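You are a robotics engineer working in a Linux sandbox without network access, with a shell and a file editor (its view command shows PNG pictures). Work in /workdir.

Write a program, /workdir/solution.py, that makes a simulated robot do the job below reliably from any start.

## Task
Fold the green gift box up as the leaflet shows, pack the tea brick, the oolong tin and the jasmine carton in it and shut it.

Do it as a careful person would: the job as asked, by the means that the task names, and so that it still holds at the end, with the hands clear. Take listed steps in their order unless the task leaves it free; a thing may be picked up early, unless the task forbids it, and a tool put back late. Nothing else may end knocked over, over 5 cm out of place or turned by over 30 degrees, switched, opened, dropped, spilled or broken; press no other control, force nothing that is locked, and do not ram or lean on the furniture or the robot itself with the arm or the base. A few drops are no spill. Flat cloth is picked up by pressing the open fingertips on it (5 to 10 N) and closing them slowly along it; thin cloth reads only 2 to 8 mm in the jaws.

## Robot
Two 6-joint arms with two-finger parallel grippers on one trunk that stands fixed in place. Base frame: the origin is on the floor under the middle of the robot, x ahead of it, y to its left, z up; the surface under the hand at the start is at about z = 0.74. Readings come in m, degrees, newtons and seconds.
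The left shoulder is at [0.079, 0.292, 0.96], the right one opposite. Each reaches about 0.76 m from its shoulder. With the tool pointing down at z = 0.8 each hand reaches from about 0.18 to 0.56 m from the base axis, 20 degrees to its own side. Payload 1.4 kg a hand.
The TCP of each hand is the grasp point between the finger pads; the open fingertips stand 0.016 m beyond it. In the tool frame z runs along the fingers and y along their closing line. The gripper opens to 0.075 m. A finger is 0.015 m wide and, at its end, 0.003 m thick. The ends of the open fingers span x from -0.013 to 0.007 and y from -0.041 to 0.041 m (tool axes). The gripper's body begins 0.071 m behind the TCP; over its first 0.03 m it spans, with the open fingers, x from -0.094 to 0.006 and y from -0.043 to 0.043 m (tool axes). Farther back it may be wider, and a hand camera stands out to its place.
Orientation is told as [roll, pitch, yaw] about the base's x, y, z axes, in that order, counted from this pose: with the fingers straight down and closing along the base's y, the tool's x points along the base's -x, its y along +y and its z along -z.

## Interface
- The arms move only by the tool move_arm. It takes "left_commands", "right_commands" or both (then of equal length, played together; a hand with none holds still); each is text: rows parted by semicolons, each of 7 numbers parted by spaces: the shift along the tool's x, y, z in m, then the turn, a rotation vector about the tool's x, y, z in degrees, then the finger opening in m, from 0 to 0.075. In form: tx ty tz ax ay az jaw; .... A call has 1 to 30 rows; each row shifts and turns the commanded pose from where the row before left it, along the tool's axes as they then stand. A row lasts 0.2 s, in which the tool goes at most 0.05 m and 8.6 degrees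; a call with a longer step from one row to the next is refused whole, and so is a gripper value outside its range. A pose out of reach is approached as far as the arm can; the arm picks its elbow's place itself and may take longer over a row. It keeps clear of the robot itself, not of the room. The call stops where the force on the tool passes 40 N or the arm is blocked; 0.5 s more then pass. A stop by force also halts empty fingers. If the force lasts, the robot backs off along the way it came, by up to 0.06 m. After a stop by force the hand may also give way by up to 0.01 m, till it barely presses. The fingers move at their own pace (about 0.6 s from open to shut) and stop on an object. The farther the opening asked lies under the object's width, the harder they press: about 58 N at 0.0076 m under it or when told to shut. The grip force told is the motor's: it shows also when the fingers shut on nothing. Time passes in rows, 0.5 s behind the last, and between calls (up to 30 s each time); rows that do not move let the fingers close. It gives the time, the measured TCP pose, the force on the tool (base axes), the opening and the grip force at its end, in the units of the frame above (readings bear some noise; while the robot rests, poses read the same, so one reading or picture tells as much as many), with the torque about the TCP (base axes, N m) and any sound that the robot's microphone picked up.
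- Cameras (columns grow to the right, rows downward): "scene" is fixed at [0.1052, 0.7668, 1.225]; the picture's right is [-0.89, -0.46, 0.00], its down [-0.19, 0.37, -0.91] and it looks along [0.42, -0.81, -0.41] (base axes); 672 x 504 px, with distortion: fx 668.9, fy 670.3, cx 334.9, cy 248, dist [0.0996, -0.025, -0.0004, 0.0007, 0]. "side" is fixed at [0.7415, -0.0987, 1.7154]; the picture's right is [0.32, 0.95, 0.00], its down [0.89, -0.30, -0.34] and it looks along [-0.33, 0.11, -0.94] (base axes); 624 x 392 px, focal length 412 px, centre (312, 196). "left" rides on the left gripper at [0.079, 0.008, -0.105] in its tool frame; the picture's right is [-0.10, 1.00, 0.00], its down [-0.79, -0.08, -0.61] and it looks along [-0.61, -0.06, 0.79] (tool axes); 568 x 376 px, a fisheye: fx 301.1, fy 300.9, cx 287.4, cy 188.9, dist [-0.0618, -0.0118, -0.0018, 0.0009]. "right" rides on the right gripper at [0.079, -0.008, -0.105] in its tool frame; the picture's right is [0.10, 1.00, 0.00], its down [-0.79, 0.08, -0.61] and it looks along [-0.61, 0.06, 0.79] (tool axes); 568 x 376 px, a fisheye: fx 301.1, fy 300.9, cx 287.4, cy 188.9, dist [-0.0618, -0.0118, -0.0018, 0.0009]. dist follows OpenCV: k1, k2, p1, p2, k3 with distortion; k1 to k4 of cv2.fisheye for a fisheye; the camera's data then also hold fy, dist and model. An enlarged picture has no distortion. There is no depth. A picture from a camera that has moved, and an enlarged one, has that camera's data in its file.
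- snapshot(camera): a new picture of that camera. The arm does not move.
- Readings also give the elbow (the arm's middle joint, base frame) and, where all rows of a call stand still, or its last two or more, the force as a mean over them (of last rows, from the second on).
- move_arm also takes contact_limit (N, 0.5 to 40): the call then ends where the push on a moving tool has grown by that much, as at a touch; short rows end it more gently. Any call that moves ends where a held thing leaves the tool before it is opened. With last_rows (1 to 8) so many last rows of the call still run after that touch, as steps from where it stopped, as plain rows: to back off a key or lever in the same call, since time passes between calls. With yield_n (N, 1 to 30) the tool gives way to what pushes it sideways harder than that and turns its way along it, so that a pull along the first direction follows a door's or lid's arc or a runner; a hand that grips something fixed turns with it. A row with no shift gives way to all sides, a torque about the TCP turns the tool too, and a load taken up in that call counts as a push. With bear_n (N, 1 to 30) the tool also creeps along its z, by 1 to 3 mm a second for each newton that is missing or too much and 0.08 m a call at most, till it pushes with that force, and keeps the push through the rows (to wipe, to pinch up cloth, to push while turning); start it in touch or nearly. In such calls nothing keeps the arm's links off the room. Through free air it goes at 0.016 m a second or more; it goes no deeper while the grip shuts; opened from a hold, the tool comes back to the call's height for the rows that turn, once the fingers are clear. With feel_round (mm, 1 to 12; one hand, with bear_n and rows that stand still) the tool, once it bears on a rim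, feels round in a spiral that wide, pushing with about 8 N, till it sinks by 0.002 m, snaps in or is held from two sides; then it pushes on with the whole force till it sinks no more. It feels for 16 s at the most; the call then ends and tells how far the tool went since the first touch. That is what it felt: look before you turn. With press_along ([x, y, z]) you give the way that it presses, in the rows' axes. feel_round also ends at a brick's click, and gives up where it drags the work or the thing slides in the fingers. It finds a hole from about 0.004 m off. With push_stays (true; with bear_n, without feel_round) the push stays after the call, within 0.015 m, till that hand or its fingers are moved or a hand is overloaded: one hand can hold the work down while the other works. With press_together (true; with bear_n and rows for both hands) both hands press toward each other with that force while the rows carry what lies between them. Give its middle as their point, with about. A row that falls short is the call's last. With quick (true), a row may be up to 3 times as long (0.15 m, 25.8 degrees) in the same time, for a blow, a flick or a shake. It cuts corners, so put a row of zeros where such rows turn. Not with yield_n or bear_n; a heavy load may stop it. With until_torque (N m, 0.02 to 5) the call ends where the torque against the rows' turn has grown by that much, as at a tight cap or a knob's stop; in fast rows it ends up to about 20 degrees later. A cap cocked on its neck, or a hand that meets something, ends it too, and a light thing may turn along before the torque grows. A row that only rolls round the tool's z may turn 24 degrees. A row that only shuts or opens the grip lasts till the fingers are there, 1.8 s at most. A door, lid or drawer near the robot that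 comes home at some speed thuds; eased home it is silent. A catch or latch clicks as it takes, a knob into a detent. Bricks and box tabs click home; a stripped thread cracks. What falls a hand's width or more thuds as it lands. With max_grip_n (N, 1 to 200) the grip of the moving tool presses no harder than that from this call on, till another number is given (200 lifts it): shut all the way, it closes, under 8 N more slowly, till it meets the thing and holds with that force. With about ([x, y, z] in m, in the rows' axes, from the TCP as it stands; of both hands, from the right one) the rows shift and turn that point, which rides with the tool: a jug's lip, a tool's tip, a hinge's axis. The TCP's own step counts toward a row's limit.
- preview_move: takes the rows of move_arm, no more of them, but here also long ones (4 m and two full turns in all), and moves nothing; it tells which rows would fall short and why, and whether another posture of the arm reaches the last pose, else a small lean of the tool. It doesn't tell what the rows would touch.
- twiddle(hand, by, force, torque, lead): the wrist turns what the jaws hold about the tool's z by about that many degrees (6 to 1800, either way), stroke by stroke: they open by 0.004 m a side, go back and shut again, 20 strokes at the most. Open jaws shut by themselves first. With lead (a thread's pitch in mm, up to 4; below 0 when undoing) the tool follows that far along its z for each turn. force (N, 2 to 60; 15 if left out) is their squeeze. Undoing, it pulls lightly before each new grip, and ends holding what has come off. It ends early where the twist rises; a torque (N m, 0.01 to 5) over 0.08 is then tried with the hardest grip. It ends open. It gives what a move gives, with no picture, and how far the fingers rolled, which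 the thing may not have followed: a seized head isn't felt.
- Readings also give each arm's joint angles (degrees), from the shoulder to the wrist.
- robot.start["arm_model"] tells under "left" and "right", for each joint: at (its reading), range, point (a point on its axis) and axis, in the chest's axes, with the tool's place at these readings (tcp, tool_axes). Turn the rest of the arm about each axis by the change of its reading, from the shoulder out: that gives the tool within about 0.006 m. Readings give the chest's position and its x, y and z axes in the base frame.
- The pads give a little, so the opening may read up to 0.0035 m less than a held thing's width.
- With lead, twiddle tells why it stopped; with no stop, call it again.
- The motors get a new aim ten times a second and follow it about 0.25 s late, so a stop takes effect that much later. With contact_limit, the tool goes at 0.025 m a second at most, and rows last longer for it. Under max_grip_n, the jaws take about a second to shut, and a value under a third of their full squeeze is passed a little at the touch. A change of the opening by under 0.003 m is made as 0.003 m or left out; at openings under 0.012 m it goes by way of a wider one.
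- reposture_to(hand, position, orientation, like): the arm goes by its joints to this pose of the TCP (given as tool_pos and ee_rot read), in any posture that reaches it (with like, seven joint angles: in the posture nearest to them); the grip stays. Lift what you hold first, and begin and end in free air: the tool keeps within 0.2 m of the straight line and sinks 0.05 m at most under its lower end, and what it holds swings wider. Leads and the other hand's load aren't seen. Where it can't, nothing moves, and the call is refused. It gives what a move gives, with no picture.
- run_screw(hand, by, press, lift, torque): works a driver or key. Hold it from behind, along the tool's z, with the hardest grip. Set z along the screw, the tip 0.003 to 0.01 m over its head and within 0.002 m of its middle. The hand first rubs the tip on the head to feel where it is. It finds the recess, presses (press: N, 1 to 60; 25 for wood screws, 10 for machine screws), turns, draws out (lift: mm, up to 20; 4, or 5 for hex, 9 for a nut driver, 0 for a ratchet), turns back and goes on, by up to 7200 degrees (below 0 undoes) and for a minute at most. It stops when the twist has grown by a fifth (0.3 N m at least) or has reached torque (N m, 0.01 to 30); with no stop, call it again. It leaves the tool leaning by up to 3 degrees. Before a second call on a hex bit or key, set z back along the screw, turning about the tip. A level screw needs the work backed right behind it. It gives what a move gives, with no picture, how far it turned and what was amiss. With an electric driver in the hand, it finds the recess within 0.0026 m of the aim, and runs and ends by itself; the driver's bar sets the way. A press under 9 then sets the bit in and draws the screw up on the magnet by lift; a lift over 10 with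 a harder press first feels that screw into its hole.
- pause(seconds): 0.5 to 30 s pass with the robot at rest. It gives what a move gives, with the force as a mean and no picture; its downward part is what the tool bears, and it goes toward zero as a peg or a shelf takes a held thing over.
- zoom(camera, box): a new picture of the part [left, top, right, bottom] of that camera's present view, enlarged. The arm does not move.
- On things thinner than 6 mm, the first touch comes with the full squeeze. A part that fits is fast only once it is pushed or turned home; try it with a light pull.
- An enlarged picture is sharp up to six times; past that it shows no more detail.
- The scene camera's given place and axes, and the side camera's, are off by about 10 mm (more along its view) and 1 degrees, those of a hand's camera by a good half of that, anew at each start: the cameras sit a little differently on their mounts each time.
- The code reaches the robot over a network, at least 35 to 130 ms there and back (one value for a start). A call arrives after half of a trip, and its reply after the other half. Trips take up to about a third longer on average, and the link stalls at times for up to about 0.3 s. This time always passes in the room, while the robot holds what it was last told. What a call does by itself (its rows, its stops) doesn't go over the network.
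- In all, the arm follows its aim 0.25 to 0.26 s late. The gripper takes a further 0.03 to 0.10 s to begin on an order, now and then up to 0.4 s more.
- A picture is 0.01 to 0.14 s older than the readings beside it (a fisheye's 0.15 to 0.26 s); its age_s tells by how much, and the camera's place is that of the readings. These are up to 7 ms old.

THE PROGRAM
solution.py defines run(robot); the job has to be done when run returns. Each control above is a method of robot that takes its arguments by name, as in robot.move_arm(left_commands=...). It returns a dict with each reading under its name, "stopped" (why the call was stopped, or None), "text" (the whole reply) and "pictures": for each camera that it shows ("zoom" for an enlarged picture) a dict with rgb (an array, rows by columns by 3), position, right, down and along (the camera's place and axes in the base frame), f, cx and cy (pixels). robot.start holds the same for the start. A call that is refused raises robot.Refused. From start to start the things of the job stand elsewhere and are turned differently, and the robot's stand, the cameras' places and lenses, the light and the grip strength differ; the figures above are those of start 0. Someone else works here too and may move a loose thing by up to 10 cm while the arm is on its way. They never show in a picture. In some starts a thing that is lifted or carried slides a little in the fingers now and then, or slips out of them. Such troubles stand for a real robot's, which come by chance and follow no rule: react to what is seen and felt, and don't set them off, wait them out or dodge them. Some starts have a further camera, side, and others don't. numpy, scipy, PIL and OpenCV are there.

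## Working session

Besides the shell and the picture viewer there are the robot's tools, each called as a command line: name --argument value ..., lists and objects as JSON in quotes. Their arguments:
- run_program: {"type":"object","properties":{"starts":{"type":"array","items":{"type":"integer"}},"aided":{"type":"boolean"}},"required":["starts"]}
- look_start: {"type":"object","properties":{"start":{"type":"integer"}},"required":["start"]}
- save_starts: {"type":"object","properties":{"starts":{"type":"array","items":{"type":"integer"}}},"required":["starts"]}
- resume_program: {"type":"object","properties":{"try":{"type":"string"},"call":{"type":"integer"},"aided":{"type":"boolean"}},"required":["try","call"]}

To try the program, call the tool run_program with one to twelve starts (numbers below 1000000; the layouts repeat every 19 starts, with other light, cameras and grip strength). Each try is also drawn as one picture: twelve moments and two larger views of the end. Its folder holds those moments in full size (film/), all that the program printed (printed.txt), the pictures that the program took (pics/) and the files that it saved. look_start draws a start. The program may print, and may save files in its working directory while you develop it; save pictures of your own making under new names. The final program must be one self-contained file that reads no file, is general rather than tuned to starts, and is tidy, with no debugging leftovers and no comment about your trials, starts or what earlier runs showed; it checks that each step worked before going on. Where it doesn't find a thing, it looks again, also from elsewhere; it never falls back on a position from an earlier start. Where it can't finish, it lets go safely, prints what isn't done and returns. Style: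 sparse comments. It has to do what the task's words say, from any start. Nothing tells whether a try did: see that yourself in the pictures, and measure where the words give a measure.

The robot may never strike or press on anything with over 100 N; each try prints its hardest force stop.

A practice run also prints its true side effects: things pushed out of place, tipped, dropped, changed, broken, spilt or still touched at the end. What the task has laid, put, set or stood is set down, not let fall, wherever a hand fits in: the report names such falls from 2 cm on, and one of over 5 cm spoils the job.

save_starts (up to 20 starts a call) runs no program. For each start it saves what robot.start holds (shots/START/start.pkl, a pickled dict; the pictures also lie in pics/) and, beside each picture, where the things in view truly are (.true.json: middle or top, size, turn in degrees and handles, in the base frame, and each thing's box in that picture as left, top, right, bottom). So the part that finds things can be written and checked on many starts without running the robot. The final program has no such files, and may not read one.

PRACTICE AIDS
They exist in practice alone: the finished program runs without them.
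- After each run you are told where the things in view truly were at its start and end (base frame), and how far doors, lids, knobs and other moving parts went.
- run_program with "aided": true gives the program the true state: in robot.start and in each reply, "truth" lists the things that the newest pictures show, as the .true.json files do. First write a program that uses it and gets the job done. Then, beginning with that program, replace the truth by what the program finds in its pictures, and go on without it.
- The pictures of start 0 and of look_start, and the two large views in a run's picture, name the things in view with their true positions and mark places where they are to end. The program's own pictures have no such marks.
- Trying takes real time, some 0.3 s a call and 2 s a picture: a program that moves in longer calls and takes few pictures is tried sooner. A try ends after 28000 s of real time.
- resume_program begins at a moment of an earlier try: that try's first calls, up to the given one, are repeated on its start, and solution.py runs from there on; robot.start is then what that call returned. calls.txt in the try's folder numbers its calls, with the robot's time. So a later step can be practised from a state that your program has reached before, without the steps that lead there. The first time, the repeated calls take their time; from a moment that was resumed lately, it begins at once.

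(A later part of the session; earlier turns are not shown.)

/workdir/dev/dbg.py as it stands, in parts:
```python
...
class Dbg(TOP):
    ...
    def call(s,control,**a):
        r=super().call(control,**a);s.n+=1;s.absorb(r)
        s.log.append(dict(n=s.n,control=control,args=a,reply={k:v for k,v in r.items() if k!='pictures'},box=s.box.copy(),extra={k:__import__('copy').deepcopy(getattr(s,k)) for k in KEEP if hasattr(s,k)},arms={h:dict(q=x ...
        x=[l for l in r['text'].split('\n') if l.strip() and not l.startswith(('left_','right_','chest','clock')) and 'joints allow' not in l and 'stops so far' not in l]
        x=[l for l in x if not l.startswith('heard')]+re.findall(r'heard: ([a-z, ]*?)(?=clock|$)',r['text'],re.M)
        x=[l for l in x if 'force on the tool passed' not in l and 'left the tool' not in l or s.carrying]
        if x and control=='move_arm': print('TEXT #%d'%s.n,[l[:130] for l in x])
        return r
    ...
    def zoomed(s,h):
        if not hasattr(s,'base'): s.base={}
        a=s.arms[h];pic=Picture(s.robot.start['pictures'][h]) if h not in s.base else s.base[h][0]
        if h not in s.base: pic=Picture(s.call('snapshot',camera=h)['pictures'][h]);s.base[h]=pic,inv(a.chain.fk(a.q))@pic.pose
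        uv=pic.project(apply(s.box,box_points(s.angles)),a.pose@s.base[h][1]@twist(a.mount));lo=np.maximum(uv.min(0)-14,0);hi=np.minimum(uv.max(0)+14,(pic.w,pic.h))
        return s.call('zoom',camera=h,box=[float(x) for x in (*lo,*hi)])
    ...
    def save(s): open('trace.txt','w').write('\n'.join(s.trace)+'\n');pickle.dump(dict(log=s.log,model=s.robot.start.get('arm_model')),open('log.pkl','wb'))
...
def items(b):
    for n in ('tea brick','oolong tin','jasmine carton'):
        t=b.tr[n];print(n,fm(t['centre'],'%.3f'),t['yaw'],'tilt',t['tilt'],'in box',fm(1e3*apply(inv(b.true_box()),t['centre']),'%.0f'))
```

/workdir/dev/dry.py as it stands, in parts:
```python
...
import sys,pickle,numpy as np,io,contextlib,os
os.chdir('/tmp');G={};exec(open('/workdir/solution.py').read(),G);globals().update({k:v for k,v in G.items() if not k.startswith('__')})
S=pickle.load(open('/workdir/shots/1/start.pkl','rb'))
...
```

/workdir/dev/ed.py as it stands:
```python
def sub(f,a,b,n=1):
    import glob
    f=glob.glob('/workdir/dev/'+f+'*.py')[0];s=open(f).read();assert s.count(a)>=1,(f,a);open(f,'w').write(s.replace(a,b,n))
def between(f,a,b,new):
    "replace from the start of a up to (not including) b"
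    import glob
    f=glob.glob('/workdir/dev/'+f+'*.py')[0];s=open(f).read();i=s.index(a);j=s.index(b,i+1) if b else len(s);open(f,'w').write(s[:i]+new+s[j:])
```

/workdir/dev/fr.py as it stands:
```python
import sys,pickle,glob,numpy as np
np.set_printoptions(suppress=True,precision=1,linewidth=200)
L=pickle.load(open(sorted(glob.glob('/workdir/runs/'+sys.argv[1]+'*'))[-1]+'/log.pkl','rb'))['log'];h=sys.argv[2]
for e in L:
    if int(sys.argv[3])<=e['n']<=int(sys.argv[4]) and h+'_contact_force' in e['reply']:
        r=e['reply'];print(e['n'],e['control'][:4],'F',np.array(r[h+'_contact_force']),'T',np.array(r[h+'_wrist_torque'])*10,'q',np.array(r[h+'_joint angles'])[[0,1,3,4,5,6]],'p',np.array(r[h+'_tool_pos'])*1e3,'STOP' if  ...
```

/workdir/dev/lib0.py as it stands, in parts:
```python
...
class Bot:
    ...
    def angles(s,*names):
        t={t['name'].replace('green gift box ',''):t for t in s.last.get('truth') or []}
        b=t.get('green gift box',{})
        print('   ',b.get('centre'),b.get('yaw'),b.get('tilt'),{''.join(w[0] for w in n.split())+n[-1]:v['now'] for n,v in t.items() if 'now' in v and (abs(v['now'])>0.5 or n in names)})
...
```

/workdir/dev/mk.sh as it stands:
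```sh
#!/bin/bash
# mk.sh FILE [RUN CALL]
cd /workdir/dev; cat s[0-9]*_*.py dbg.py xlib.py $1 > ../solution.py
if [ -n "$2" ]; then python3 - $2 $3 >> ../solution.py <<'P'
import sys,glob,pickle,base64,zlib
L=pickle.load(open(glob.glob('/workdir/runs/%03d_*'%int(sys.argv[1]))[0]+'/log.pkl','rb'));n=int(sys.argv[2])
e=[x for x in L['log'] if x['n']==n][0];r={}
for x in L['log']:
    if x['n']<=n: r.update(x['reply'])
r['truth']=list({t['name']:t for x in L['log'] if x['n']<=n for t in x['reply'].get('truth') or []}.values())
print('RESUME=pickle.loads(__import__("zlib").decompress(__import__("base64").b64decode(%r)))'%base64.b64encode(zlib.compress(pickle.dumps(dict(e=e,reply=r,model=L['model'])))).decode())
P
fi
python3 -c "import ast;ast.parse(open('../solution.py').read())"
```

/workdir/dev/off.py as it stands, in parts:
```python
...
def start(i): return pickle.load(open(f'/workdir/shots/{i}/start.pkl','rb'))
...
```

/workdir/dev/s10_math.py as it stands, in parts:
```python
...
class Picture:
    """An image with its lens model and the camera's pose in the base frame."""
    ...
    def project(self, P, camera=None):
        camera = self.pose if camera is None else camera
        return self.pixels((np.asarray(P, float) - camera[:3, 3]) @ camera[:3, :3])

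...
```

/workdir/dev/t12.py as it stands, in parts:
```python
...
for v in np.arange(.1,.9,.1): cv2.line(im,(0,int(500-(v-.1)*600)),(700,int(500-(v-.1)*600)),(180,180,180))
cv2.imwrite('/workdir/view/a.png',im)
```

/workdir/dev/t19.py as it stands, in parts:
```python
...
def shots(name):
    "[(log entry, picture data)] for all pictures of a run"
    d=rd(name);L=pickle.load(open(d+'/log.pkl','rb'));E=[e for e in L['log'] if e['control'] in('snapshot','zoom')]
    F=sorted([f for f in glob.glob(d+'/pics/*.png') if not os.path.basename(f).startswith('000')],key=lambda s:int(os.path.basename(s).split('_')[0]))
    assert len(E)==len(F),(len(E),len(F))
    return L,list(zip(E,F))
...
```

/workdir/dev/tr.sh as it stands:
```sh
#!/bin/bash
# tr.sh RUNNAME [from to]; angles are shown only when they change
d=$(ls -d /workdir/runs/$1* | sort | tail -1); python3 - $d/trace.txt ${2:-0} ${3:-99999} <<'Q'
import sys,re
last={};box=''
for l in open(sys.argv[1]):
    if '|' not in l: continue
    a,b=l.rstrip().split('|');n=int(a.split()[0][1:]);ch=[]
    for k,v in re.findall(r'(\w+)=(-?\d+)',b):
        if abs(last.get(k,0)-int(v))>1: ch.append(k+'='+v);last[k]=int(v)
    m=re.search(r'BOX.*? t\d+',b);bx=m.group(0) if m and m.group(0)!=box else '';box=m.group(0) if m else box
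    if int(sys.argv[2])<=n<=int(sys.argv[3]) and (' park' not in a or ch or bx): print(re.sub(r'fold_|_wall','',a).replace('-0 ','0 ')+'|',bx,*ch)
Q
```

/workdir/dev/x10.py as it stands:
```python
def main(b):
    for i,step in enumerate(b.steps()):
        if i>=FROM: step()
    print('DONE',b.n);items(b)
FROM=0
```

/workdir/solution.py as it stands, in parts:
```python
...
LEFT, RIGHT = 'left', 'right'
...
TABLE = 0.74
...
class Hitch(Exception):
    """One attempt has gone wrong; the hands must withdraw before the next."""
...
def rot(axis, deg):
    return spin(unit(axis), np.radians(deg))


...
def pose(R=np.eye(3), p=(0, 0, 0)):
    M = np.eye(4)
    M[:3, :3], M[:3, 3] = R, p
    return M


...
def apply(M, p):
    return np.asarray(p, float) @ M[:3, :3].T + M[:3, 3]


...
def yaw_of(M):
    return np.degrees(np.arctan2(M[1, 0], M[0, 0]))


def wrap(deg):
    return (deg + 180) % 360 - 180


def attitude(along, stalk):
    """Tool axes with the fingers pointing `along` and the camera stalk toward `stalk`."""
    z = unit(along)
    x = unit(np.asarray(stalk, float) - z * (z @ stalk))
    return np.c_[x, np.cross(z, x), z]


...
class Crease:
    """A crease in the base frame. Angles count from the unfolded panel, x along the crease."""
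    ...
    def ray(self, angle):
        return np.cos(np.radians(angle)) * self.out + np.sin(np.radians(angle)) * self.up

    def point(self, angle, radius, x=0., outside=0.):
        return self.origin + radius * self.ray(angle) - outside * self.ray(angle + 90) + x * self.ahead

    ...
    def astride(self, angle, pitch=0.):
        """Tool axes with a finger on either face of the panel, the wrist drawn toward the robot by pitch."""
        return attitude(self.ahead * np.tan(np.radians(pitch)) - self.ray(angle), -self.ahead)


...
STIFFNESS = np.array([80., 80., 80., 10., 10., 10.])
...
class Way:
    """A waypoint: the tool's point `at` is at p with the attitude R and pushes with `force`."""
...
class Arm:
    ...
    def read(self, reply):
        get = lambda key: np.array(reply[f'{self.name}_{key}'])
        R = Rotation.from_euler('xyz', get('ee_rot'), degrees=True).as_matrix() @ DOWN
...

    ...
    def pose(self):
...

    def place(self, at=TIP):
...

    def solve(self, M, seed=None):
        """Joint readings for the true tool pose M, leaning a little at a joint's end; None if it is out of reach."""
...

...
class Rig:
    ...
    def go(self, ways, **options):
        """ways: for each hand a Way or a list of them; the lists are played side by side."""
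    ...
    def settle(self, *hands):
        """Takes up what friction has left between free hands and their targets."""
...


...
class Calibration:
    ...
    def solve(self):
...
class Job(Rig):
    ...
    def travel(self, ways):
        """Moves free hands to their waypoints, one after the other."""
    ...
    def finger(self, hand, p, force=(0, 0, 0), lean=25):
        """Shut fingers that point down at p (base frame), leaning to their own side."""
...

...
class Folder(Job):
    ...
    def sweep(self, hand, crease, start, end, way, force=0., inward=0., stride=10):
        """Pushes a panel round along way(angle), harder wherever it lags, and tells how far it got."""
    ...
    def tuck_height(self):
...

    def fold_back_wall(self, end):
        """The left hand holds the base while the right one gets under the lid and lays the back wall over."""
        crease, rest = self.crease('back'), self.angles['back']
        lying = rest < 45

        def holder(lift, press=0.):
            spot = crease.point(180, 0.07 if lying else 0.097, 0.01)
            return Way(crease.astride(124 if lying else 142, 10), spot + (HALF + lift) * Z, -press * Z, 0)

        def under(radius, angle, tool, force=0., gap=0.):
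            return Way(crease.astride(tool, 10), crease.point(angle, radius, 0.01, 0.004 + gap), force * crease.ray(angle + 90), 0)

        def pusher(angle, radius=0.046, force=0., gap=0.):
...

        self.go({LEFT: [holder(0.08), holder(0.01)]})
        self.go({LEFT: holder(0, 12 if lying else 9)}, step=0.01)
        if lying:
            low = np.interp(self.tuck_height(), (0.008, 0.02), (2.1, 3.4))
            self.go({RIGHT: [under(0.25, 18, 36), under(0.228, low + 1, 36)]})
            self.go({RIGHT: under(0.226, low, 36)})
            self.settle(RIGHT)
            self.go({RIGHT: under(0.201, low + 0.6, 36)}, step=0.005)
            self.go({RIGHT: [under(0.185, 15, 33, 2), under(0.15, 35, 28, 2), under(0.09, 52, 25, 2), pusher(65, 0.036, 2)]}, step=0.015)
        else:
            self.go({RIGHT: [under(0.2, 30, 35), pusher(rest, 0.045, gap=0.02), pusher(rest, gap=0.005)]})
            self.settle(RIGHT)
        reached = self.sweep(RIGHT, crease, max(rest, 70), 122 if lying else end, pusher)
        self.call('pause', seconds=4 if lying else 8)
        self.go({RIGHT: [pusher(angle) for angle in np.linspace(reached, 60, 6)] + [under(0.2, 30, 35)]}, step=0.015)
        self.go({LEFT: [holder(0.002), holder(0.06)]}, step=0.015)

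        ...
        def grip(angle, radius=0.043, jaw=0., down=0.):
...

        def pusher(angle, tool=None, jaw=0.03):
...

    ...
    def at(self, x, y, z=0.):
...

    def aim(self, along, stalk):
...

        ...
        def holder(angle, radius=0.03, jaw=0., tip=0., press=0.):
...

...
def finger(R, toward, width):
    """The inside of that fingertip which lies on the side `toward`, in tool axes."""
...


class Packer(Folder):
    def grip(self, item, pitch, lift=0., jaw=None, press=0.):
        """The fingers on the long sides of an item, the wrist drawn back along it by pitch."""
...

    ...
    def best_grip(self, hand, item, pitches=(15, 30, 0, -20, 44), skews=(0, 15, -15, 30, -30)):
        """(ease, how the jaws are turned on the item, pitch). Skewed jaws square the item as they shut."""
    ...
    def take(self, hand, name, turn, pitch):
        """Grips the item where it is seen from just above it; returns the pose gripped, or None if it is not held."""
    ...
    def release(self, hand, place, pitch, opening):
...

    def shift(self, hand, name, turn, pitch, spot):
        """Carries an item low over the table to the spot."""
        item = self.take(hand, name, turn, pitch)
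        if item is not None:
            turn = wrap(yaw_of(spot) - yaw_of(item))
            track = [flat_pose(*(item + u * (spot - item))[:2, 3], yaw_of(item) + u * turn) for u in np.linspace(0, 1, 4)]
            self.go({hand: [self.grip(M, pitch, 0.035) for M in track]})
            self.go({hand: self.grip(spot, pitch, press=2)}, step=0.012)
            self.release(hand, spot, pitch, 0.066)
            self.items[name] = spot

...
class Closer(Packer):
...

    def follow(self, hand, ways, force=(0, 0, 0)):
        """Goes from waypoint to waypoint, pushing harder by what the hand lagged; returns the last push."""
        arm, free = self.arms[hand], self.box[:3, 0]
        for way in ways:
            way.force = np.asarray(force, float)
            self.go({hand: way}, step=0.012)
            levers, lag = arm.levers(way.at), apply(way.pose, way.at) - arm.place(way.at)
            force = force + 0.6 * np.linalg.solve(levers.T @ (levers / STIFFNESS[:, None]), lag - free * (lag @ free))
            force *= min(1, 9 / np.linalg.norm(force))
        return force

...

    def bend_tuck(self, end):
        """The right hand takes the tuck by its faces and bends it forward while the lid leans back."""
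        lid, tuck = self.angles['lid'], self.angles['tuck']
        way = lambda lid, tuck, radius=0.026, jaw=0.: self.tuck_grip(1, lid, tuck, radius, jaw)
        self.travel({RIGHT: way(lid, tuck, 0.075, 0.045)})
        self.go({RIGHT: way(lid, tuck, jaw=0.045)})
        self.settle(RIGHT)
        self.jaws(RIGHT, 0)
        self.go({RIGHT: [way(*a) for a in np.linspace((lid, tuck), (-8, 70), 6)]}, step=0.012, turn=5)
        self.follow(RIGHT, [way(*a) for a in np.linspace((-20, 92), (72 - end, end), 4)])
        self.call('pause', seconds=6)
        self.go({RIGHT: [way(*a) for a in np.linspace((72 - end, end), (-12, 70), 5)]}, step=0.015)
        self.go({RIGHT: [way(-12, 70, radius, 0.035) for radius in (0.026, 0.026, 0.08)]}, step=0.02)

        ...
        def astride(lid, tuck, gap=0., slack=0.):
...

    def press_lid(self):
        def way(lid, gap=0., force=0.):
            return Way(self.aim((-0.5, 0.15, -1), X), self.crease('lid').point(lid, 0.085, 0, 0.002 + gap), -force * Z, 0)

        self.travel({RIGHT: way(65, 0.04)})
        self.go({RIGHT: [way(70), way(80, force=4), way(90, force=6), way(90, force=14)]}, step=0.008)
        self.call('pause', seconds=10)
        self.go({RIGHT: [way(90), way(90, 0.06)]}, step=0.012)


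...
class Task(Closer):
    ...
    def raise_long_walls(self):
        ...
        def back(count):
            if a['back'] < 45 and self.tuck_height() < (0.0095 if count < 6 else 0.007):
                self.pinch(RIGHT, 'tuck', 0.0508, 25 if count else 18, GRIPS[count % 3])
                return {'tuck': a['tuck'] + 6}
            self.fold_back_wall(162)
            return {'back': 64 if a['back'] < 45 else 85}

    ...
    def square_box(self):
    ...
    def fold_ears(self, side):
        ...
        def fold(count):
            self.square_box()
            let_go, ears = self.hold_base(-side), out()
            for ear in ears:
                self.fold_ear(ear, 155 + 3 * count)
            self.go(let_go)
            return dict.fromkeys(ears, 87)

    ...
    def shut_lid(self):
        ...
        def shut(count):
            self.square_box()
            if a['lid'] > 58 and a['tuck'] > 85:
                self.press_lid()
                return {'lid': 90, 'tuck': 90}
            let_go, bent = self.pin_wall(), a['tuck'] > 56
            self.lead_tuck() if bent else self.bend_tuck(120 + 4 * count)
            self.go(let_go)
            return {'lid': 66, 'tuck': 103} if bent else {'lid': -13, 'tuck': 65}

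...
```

```bash
cd /workdir/dev; head -c 900 /workdir/runs/074_start0/printed.txt; echo; grep -o "TEXT #[0-9]*" /workdir/runs/074_start0/printed.txt | head -4 | tr '\n' ' '; ./tr.sh 074_start0 383 418 | cut -c1-120; python3 fr.py 074_start0 left 404 404;  python3 fr.py 074_start0 left 412 412; python3 fr.py 074_start16 left 445 445
```

```text
fix -3.8 -3.4 -0.1
#112 392 0 -177 ; #112 placed 388 -3 740 -177.0 fix -3.8 -3.4 -0.1 misfit 1.1 6
#127 tuck=6; #142 tuck=12; TEXT #156 ['the left forearm leant on something, up to 8 N']
TEXT #157 ['the left forearm leant on something, up to 10 N']
TEXT #159 ['the left forearm leant on something, up to 6 N']
#166 392 5 -176 back=64 lid=23; #193 back=89 lid=9 Lbe=-15 Rbe=-15; #208 front=6; #223 392 -4 -177 front=11 back=70; #238 front=20; #265 391 -11 -178 front=89 lid=6 Lfe=-15 Rfe=-15 Lbe=-11 Rbe=-11; #277 371 1 -90 back=72; #301 front=78 Rfe=87 Rbe=88; #325 front=75 Lfe=90 Lbe=89; TEXT #350 ['the right forearm leant on something, up to 5 N']
TEXT #351 ['the right forearm leant on something, up to 5 N']
#372 front=89 back=83 Rout=90 Rtop=79 Rinn=101; TEXT #376 ['click, click']
#382 back=88 Rtop=90 Rinn=89; TEXT #403 ['the left forearm leant on something, up to 5 N']
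TEXT #404 ['the left
TEXT #156 TEXT #157 TEXT #159 TEXT #350 #383 roll:949 r 45 -53 95 f -1 0 -2 g36 | 
#384 roll:950 r 44 -52 35 f -1 0 -2 g36 | 
#385 roll:951 r 45 -55 30 f 0 0 -1 g36 | 
#386 roll:952 r 46 -55 30 f -1 0 -1 g2 | 
#387 roll:956 r 48 -55 29 f 0 0 -7 g2 | 
#388 roll:964 l -243 -19 52 f 0 0 0 g0 | 
#389 roll:965 l -233 -19 9 f 1 0 -1 g0 | 
#390 roll:966 l -232 -22 4 f -1 -1 1 g0 | 
#391 roll:967 r 47 -46 55 f 0 0 0 g2 | BOX 0 1 15 y0 t13
#392 roll:968 l -206 -20 2 f 0 0 1 g0 | BOX 3 2 14 y0 t13
#393 roll:969 r 50 -53 28 f 0 0 -13 g2 | BOX 2 4 1 y0 t1 Linn=3 Lout=5 Ltop=3
#394 roll:971 l -77 -18 83 f 2 0 -1 g0 | BOX -1 4 1 y0 t1 Linn=12 Lout=90 Ltop=34
#395 roll:974 l -87 -16 78 f 0 0 -1 g52 | BOX -2 4 1 y0 t0 Ltop=42
#396 roll:976 l -81 -17 64 f 0 0 -3 g52 |  Ltop=63
#397 roll:987 l -80 -18 52 f 0 0 -3 g36 |  Linn=10 Ltop=90
#398 roll:987 l -81 -19 45 f 0 0 -4 g40 |  Linn=13 Ltop=99
#399 roll:987 l -79 -20 37 f -1 0 -3 g44 |  Linn=22
#400 roll:987 l -80 -20 29 f -1 0 -3 g44 |  Linn=34
#401 roll:987 l -82 -21 24 f -1 0 -3 g40 |  Linn=43
#402 roll:987 l -83 -21 24 f -2 0 -4 g32 | BOX -2 4 -0 y0 t0 Linn=48
#403 roll:987 l -86 -20 24 f -2 1 -5 g25 |  Linn=57
#404 roll:987 l -88 -20 24 f -3 1 -3 g21 |  Linn=63
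#405 roll:987 l -91 -20 26 f -3 1 -4 g13 |  Linn=101 Ltop=71
#406 roll:989 l -91 -19 27 f 1 1 -4 g8 |  Linn=110
#407 roll:994 l -91 -19 26 f 2 4 -13 g9 | BOX -1 4 -0 y0 t0
#408 roll:995 l -90 -13 24 f 2 2 -10 g10 |  Lbe=91 Ltop=69
#409 roll:994 l -91 -13 24 f 2 2 -10 g9 | 
#410 roll:995 l -92 -10 26 f 2 2 -10 g11 | BOX -1 5 -0 y0 t0 Linn=108
#411 roll:994 l -92 -10 26 f 2 2 -10 g9 |  Linn=111
#412 roll:995 l -92 -9 26 f 2 2 -10 g10 |  Linn=109
#413 roll:994 l -92 -10 26 f 2 2 -10 g9 |  Linn=111
#414 roll:995 l -92 -9 26 f 2 2 -10 g10 |  Linn=109
#415 roll:994 l -92 -9 26 f 2 2 -10 g9 | BOX -1 5 1 y0 t0 Linn=111
#416 roll:995 l -91 -9 26 f 2 2 -10 g12 |  Linn=107
#417 roll:997 l -97 -5 19 f -2 -1 -1 g75 | BOX -1 5 -0 y0 t0 Lbe=89 Linn=83 Lout=86 Ltop=61
#418 roll:998 l -119 -23 76 f -1 0 2 g75 r 44 -52 30 f 0 0 0 g2 | BOX -4 2 1 y0 t0 Lbe=87 Lfe=88 Linn=63 Lout=52 Ltop=55
404 move F [-3.8  3.5  1.6] T [-9.5 -1.2  0.5] q [ 38.8  26.1 121.2  14.3 101.3  35.1] p [346.9  79.6 782.4] 
412 move F [-0.9  1.1 -0.4] T [-4.2 -2.4  0.8] q [ 39.3  26.9 119.6  14.8 105.3  35. ] p [356.9  82.7 784. ] 
445 move F [ 1.3 -2.3 -0.1] T [-0.1 -0.1  0.4] q [ 36.9  27.8 120.2  19.2 103.2  39.4] p [341.9 101.8 774.1] 
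```

```bash
cd /workdir/dev; ./tr.sh 074_start0 143 186 | cut -c1-120; ./tr.sh 074_start7 166 182 | cut -c1-120
```

```text
#143 back:812 l -10 -16 15 f 0 1 -1 g0 | 
#144 back:813 l -3 -24 0 f -1 3 -14 g0 | 
#145 back:816 r -12 284 13 f 0 -1 -1 g0 | 
#146 back:817 r -12 283 10 f -1 -2 -1 g0 | 
#147 back:818 r -9 280 6 f 0 -1 -1 g0 | 
#148 back:819 r -11 261 6 f -1 -2 -1 g0 |  tuck=14
#149 back:820 r -18 84 47 f -2 -12 -4 g0 | BOX -1 -2 -0 y1 t0 back=53 lid=28
#150 back:824 r -19 76 53 f -1 -8 -4 g0 | BOX -1 -3 -0 y1 t0 back=64
#151 back:824 r -18 67 57 f 0 -6 -2 g0 |  back=74
#152 back:824 r -19 56 60 f 1 -5 -3 g0 |  back=84
#153 back:824 r -18 46 60 f 1 -4 -4 g0 |  back=94
#154 back:824 r -18 37 59 f 1 -3 -4 g0 |  back=104
#155 back:824 r -18 31 56 f 0 -4 -5 g0 |  back=111 lid=24
#156 back:824 r -18 28 56 f 0 -6 -7 g0 |  back=113 lid=20 tuck=18
#157 back:824 r -17 26 55 f 0 -7 -7 g0 |  back=115 lid=16 tuck=22
#159 back:826 r -9 227 96 f 0 1 1 g0 |  back=64 lid=23
#160 back:827 l -9 -17 59 f 0 -1 1 g0 |  tuck=14
#167 back:812 l -11 -43 16 f 0 1 -1 g0 | 
#168 back:813 l -4 -47 0 f -1 3 -9 g0 | 
#169 back:822 r -10 83 39 f 0 -1 0 g0 | 
#170 back:823 r -10 83 39 f 0 -1 0 g0 | 
#171 back:824 r -11 69 43 f 0 -1 0 g0 |  back=71
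#172 back:824 r -10 62 46 f 0 -1 0 g0 |  back=80
#173 back:824 r -9 56 46 f 0 -3 0 g0 |  back=88
#174 back:824 r -10 49 44 f 0 -2 -1 g0 |  back=97
#175 back:824 r -10 43 42 f 0 -3 -1 g0 |  back=105
#176 back:824 r -8 38 38 f 0 -3 -1 g0 |  back=115
#177 back:824 r -9 31 35 f 0 -3 -2 g0 |  back=126
#178 back:824 r -9 26 32 f 0 -3 -4 g0 |  back=133 lid=15 tuck=12
#179 back:824 r -8 25 31 f -1 -5 -7 g0 |  back=135 lid=13
#180 back:824 r -8 24 30 f -1 -6 -9 g0 |  Lbe=-3 lid=11 Rbe=-3
#181 back:824 r -8 23 28 f -1 -8 -12 g0 |  back=138 Lbe=-6 lid=8 Rbe=-6
#182 back:824 r -7 22 27 f -1 -8 -15 g0 |  back=140 Lbe=-11 lid=5 Rbe=-11
#183 back:824 r -7 21 25 f 0 -9 -17 g0 |  back=143 Lbe=-17 lid=2 Rbe=-17
#184 back:824 r -7 21 23 f -1 -9 -20 g0 |  back=145 Lbe=-23 Rbe=-23
#186 back:826 r -9 228 96 f 0 1 0 g0 |  back=89 Lbe=-15 lid=9 Rbe=-15
#166 back:812 l -11 -16 16 f 0 1 -2 g0 | 
#167 back:813 l -6 -24 1 f 0 3 -14 g0 | 
#168 back:816 r -10 283 13 f 0 -1 0 g0 | 
#169 back:817 r -11 282 9 f 0 -1 0 g0 | 
#170 back:818 r -9 280 7 f 0 -1 0 g0 | 
#171 back:819 r -10 259 5 f 0 -1 0 g0 |  tuck=16
#172 back:820 r -16 79 51 f -2 -9 -5 g0 |  back=64
#173 back:824 r -16 72 54 f 0 -5 -4 g0 |  back=71
#174 back:824 r -16 65 57 f 0 -5 -3 g0 |  back=79
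#175 back:824 r -16 56 58 f 0 -4 -3 g0 |  back=88
#176 back:824 r -16 46 58 f 0 -3 -3 g0 |  back=97
#177 back:824 r -10 41 48 f 0 -3 -2 g0 |  back=106
#178 back:824 r -7 38 37 f 0 -3 -1 g0 |  back=114
#179 back:824 r -7 35 36 f 0 -2 -1 g0 |  back=118
#181 back:826 r -7 227 95 f 1 2 1 g0 |  back=63
#182 back:827 l -9 -18 59 f 0 -1 1 g0 | 
```

```bash
cd /workdir/dev; python3 - <<'E'
from ed import *
between('s70','''            self.go({RIGHT: [under(0.185, 15, 33, 2)''','''        self.go({LEFT: [holder(0.002)''','''            arc = [(0.185, 15, 33), (0.168, 35, 25), (0.152, 55, 24), (0.145, 75, 25), (0.145, 95, 28), (0.145, 114, 32)]
            self.go({RIGHT: [under(*a, 2) for a in arc]}, step=0.02)
            self.call('pause', seconds=4)
            self.go({RIGHT: [under(*a) for a in arc[:1:-1]] + [under(0.2, 30, 35)]})
        else:
            self.go({RIGHT: [under(0.2, 30, 35), pusher(rest, 0.045, gap=0.02), pusher(rest, gap=0.005)]})
            self.settle(RIGHT)
            reached = self.sweep(RIGHT, crease, max(rest, 65), end, pusher)
            self.call('pause', seconds=8)
            self.go({RIGHT: [pusher(angle) for angle in np.linspace(reached, 60, 6)] + [under(0.2, 30, 35)]}, step=0.015)
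''')
sub('s70','lying = rest < 45','lying = rest < 42')
sub('s90',"if a['back'] < 45 and self.tuck_height()","if a['back'] < 42 and self.tuck_height()")
sub('s90',"{'back': 64 if a['back'] < 45 else 85}","{'back': 57 if a['back'] < 42 else 85}")
between('s80','    def shift(',None,'''    def carry(self, hand, name, turn, pitch, deliver):
        """Takes an item and delivers it; after a hitch, an item that is still held goes back where it was."""
        item, arm = self.take(hand, name, turn, pitch), self.arms[hand]
        if item is None:
            return
        try:
            deliver(item)
        except Hitch:
            self.carrying = arm.width > 0.03
            if not self.carrying:
                raise
            here = pose(item[:3, :3], (*arm.place()[:2], TABLE))
            self.go({hand: Way(arm.pose[:3, :3], here[:3, 3] + 0.09 * Z)}, step=0.015)
            self.bring(hand, pitch, here, item, 0.08)

    def bring(self, hand, pitch, start, spot, lift):
        self.go({hand: [self.grip(M, pitch, lift) for M in between(start, spot)]})
        self.go({hand: self.grip(spot, pitch, press=2)}, step=0.012)
        self.release(hand, spot, pitch, 0.066)

    def shift(self, hand, name, turn, pitch, spot):
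        """Carries an item low over the table to the spot."""
        self.carry(hand, name, turn, pitch, lambda item: self.bring(hand, pitch, item, spot, 0.035))

    def pack(self, hand, name, lowered, slid):
        """Lowers an item into the box at x = lowered and slides it along the floor."""
        arm, inside = self.arms[hand], lambda x, y=-0.003: self.box @ pose(p=(x, y, 0.003))

        def deliver(item):
            beside, over = inside(-0.19 * arm.side, -0.014), inside(lowered, -0.014)
            low = [self.grip(M, 30, lift) for M, lift in zip(between(item, beside), (0.02, 0.03, 0.04, 0.06, 0.078))]
            self.go({hand: low + [self.grip(M, 30, 0.075) for M in between(beside, over)[1:]]})
            self.go({hand: self.grip(inside(lowered), 30, 0.068)}, step=0.012)
            self.settle(hand)
            self.go({hand: self.grip(inside(lowered), 30, 0.003)}, step=0.012)
            if arm.place()[2] > self.box[2, 3] + 0.024:
                raise Hitch('the item does not go down into the box')
            self.go({hand: [self.grip(inside(slid), 30, 0.002), self.grip(inside(slid), 30, press=2)]}, step=0.008)
            self.release(hand, inside(slid), 30, 0.046)

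        self.carry(hand, name, self.best_grip(hand, self.items[name], [30], [0])[1], 30, deliver)


def between(start, end, count=5):
    turn = wrap(yaw_of(end) - yaw_of(start))
    return [pose(rot(Z, yaw_of(start) + u * turn), (start + u * (end - start))[:3, 3]) for u in np.linspace(0, 1, count)]


''')
between('s85','    def follow(','    def bend_tuck(','''    def follow(self, hand, ways):
        """Goes from waypoint to waypoint, pushing harder by what the hand lags; tells how many it has passed."""
        arm, plane, force = self.arms[hand], self.box[:3, 1:3], np.zeros(3)
        for count, way in enumerate(ways):
            way.force = force
            self.go({hand: way}, step=0.012)
            levers, lag = arm.levers(way.at) @ plane, (apply(way.pose, way.at) - arm.place(way.at)) @ plane
            if np.linalg.norm(lag) > 0.02:
                return count
            force = force + 0.6 * plane @ np.linalg.solve(levers.T @ (levers / STIFFNESS[:, None]), lag)
            force *= min(1, 9 / np.linalg.norm(force))
        return len(ways)

    def pin_wall(self):
        """The left hand pins the box by its front left corner; returns the ways that let go."""
        def way(lift, press=0., x=-0.091):
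            return Way(self.aim((0.5, 0, -1), (1, -0.4, 0)), self.at(x, -0.043, 0.062 + lift), -press * Z, 0)

        self.travel({LEFT: way(0.05)})
        self.go({LEFT: way(0.005)})
        self.settle(LEFT)
        self.go({LEFT: [way(0, 3), way(0, 18)]}, step=0.008)
        return {LEFT: [way(0), way(0.015, x=-0.1), way(0.06, x=-0.2)]}

''')
between('s85','''        lid, tuck = self.angles['lid'], self.angles['tuck']
        self.travel({RIGHT: astride''','    def press_lid(','''        def on_top(lid, tool, jaw, press):
            fold = Crease(self.box, 'tuck', {**self.angles, 'lid': lid})
            R = attitude(-0.7 * self.box[:3, 0] - fold.ray(tool), self.box[:3, 0])
            p = fold.point(180, 0.031) - 0.002 * fold.up + 0.02 * self.box[:3, 0]
            return Way(R, p, press * fold.up, jaw, finger(R, -fold.up, jaw) + 0.006 * X)

        lid, tuck = self.angles['lid'], self.angles['tuck']
        self.travel({RIGHT: astride(lid, tuck, 0.045, 0.02)})
        self.go({RIGHT: astride(lid, tuck, 0.005, 0.012)})
        self.settle(RIGHT)
        path = list(np.linspace((lid, tuck, 0, 0.012), (max(lid, 10), 114, 0, 0), 5)[1:])
        path += [(a, 114) for a in (20, 30, 40, 48, 53, 53, 60, 66, 70) if a > lid]
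        passed = self.follow(RIGHT, [astride(*a) for a in path])
        if passed < len(path):
            self.go({RIGHT: [astride(*a) for a in path[:passed][::-1]] + [astride(lid, tuck, 0.045, 0.02)]}, step=0.015)
            return
        self.go({RIGHT: [on_top(71, -40, 0.034, 3), on_top(73, -60, 0.034, 3)] + [on_top(74, -62, jaw, 3) for jaw in (0.043, 0.052, 0.06)]},
                step=0.008, turn=5)
        self.go({RIGHT: [on_top(82, -70, 0.06, 4), on_top(90, -80, 0.06, 6), on_top(90, -80, 0.06, 14)]}, step=0.008)
        self.call('pause', seconds=10)
        self.go({RIGHT: [on_top(90, -80, 0.06, 0), on_top(50, -80, 0.06, 0)]}, step=0.012)

''')
sub('s90','''            self.square_box()
            if a['lid'] > 58''','''            if a['lid'] < 8:
                self.square_box()
            if a['lid'] > 58''')
sub('s90',"{'lid': 66, 'tuck': 103} if bent","{'lid': 90, 'tuck': 90} if bent")
s=open('dbg.py').read()
s=s.replace("        if x and control=='move_arm':","        if x and 'leant' in x[0]:\n            s.leant=getattr(s,'leant',-9);x=x if s.n>s.leant+3 else x[1:];s.leant=s.n\n        if x and control=='move_arm':")
s=s.replace("print('TEXT #%d'%s.n,[l[:130] for l in x])","print('#%d'%s.n,*[l[:130] for l in x],end='; ')")
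open('dbg.py','w').write(s)
E
./mk.sh x10.py; python3 - <<'E'
import re
s=open('/workdir/solution.py').read()
open('/workdir/dev/x12.py','w').write(open('/workdir/dev/x10.py').read().replace('FROM=0','FROM=14'))
E
./mk.sh x12.py; ls /workdir/runs | tail -6; sed -i 's#glob.glob(.\/workdir\/runs\/%03d_\*.%int(sys.argv\[1\]))#glob.glob("/workdir/runs/"+sys.argv[1]+"*")#' mk.sh; grep -n glob mk.sh; ./mk.sh x12.py 074_start16 591
```

```text
073_start2
074_start0
074_start10
074_start16
074_start18
074_start7
5:import sys,glob,pickle,base64,zlib
6:L=pickle.load(open(glob.glob("/workdir/runs/"+sys.argv[1]+"*")[0]+'/log.pkl','rb'));n=int(sys.argv[2])
```

resume_program --try "074_start16" --call 591 --aided true

```text
start 16: the program crashed; ended at 1046 s after 29 calls; force stops 0; side effects: none; picture: runs/075_start16/film.png
truly, at the start (base frame, m): green gift box middle [0.438, 0.034, 0.741], turned -65.0 degrees; tea brick middle [0.368, 0.323, 0.75], turned -80.0 degrees; green gift box inside top [0.441, 0.036, 0.743], turned -65.0 degrees; oolong tin middle [0.623, 0.285, 0.751], turned -4.0 degrees; jasmine carton middle [0.481, -0.369, 0.751], turned 85.0 degrees; green gift box right front ear middle [0.411, -0.103, 0.741], turned to -0.0 degrees (shut 90.0, open 0.0); green gift box left inner wall middle [0.36, 0.204, 0.741], turned to 0.0 degrees (shut 90.0, open 0.0); green gift box left wall top middle [0.373, 0.175, 0.741], turned to 0.0 degrees (shut 90.0, open 0.0); green gift box front wall middle [0.363, 0.0, 0.741], turned to 0.0 degrees (shut 90.0, open 0.0); green gift box left outer wall middle [0.386, 0.146, 0.741], turned to -0.0 degrees (shut 90.0, open 0.0); green gift box left front ear middle [0.316, 0.103, 0.741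], turned to -0.0 degrees (shut 90.0, open 0.0); green gift box left back ear middle [0.464, 0.172, 0.741], turned to 0.0 degrees (shut 90.0, open 0.0); green gift box right outer wall middle [0.489, -0.077, 0.741], turned to -0.0 degrees (shut 90.0, open 0.0); green gift box right wall top middle [0.503, -0.106, 0.741], turned to 0.0 degrees (shut 90.0, open 0.0); green gift box right inner wall middle [0.516, -0.135, 0.741], turned to 0.0 degrees (shut 90.0, open 0.0); green gift box left lid wing middle [0.544, 0.197, 0.741], turned to 0.0 degrees (shut 90.0, open 0.0)
truly, at the end (base frame, m): green gift box middle [0.37, 0.009, 0.741], turned -86.0 degrees; tea brick middle [0.373, 0.057, 0.753], turned -94.0 degrees; green gift box inside top [0.374, 0.009, 0.743], turned -86.0 degrees; oolong tin middle [0.38, 0.016, 0.754], turned -94.0 degrees; jasmine carton middle [0.36, -0.036, 0.754], turned 96.0 degrees; green gift box left wall top middle [0.363, 0.099, 0.8], turned to 80.7 degrees (shut 90.0, open 0.0); green gift box right wall top middle [0.377, -0.081, 0.8], turned to 83.2 degrees (shut 90.0, open 0.0); green gift box right front ear middle [0.346, -0.083, 0.769], turned to 89.5 degrees (shut 90.0, open 0.0); green gift box left outer wall middle [0.363, 0.102, 0.771], turned to 89.6 degrees (shut 90.0, open 0.0); green gift box left lid wing middle [0.365, 0.09, 0.776], turned to 92.5 degrees (shut 90.0, open 0.0); green gift box left front ear middle [0.332, 0.096, 0.769], turned to 89.6 degrees (shut 90.0, open 0.0); green gift box right outer wall middle [0.377, -0.084, 0.771], turned to 89.6 degrees (shut 90.0, open 0.0); green gift box left inner wall middle [0.363, 0.095, 0.772], turned to 98.5 degrees (shut 90.0, open 0.0); green gift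 box right lid wing middle [0.377, -0.072, 0.776], turned to 92.2 degrees (shut 90.0, open 0.0); green gift box right inner wall middle [0.377, -0.077, 0.772], turned to 96.0 degrees (shut 90.0, open 0.0); green gift box left back ear middle [0.393, 0.101, 0.769], turned to 89.5 degrees (shut 90.0, open 0.0)
truly, parts that move: green gift box right front ear turns from 90 (shut) to 0 (open) degrees: -0 at the start, -28 to 144.6 on the way, 89.5 at the end; green gift box left inner wall turns from 90 (shut) to 0 (open) degrees: 0 at the start, -0.5 to 109.3 on the way, 98.5 at the end; green gift box left wall top turns from 90 (shut) to 0 (open) degrees: 0 at the start, -0.6 to 99.3 on the way, 80.7 at the end; green gift box front wall turns from 90 (shut) to 0 (open) degrees: 0 at the start, 0 to 148.6 on the way, 89.3 at the end; green gift box left outer wall turns from 90 (shut) to 0 (open) degrees: -0 at the start, -0 to 90.5 on the way, 89.6 at the end; green gift box left front ear turns from 90 (shut) to 0 (open) degrees: -0 at the start, -28 to 158.1 on the way, 89.6 at the end; green gift box left back ear turns from 90 (shut) to 0 (open) degrees: 0 at the start, -35.3 to 148.8 on the way, 89.5 at the end; green gift box right outer wall turns from 90 (shut) to 0 (open) degrees: -0 at the start, -0 to 90.5 on the way, 89.6 at the end
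Traceback (most recent call last):
  File "solution.py", line 1489, in run
    try: main(b)
         ~~~~^^^
  File "solution.py", line 1499, in main
    if i>=FROM: step()
                ~~~~^^
  File "solution.py", line 1384, in shut_lid
    self.repeat(7, 'the lid is not shut', lambda: a['lid'] > 87, shut, self.look)
    ~~~~~~~~~~~^^^^^^^^^^^^^^^^^^^^^^^^^^^^^^^^^^^^^^^^^^^^^^^^^^^^^^^^^^^^^^^^^^
  File "solution.py", line 1251, in repeat
    check(expected)
    ~~~~~^^^^^^^^^^
  File "solution.py", line 1439, in look
    for h in (LEFT,RIGHT): s.call('snapshot',camera=h);L.update(s.live);s.zoomed(h)
                                                                        ~~~~~~~~^^^
  File "solution.py", line 1433, in zoomed
    a=s.arms[h];pic=Picture(s.robot.start['pictures'][h]) if h not in s.base else s.base[h][0]
                            ~~~~~~~~~~~~~~~~~~~~~~~~~^^^
KeyError: 'left'
```

```bash
cd /workdir/dev; ./tr.sh 075_start16 594 625 | cut -c1-100; python3 - <<'E'
s=open('dbg.py').read()
s=s.replace("a=s.arms[h];pic=Picture(s.robot.start['pictures'][h]) if h not in s.base else s.base[h][0]\n","a=s.arms[h]\n")
s=s.replace("        uv=pic.project(apply(s.box,box_points","        pic=s.base[h][0];uv=pic.project(apply(s.box,box_points")
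open('dbg.py','w').write(s)
from t19 import *
from PIL import Image
L,S=shots('074_start16');Z_=[(e,f) for e,f in S if e['control']=='zoom']
print([e['n'] for e,f in Z_][1::2])
pick=[197,199,379,381,457,459,554,556,589]
W=Image.new('RGB',(1500,1000))
for k,n in enumerate(pick):
    e,f=[x for x in Z_ if x[0]['n']==n][0];im=Image.open(f);print(im.size,end=' ');im.thumbnail((500,333));W.paste(im,(k%3*500,k//3*333))
W.save('/workdir/view/a.png')
E
```

```text
#594 pin:1172 l -91 -44 66 f 1 0 -1 g0 | 
#595 pin:1173 l -97 -44 58 f 2 0 -18 g0 |  Rfe=90
#596 lead_tuck:1207 r 40 83 219 f 0 0 1 g54 | 
#597 lead_tuck:1208 r 21 77 183 f 0 0 1 g46 |  tuck=70
#598 lead_tuck:1209 r 16 74 187 f 0 0 1 g46 | BOX 1 3 1 y2 t0 tuck=68
#599 follow:1157 r 16 63 181 f 0 0 -1 g46 | BOX 1 3 -0 y2 t0 lid=-9 tuck=79
#600 follow:1157 r 16 47 171 f 0 0 -1 g43 |  lid=-4 tuck=90
#601 follow:1157 r 16 33 162 f -1 0 -1 g39 |  lid=3 tuck=98
#602 follow:1157 r 16 20 150 f 0 0 -1 g34 |  lid=13 tuck=109
#603 follow:1157 r 16 10 145 f -1 0 -2 g34 |  lid=19
#604 follow:1157 r 14 3 136 f 0 0 -2 g34 |  lid=24 tuck=116
#605 follow:1157 r 13 -9 125 f 0 -1 -2 g34 |  lid=35
#606 follow:1157 r 13 -23 109 f 1 -1 -1 g34 |  lid=49 tuck=110
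#607 follow:1157 r 13 -28 101 f 1 0 -1 g34 |  lid=56 tuck=107
#608 follow:1157 r 14 -27 102 f 0 1 -2 g34 | 
#609 follow:1157 r 15 -31 92 f -1 2 -3 g34 |  lid=62 tuck=105
#610 follow:1157 r 15 -32 83 f 0 2 -3 g35 |  lid=68
#611 follow:1157 r 15 -34 76 f 1 1 -2 g36 |  lid=73
#613 play:482 l -97 -41 58 f 2 0 -18 g0 r 21 -52 71 f 1 -1 0 g60 | BOX 1 4 -0 y2 t0 lid=81 tuck=97
#613 lead_tuck:1216 r 21 -52 71 f 1 -1 0 g60 | 
#614 lead_tuck:1218 r 26 -60 54 f -2 -1 -16 g60 |  lid=91 tuck=88
#616 lead_tuck:1220 r 19 -27 125 f -1 0 0 g60 | 
#617 shut:1381 l -205 -47 116 f 1 0 3 g0 |  Rbe=90 Rinn=96 Rout=90
[154, 169, 184, 199, 222, 250, 265, 280, 295, 321, 333, 357, 381, 419, 459, 475, 493, 511, 534, 556, 568, 591, 619, 630, 641, 652, 663]
(568, 568) (568, 568) (568, 568) (568, 568) (568, 568) (568, 568) (568, 568) (568, 568) (568, 568) 
```

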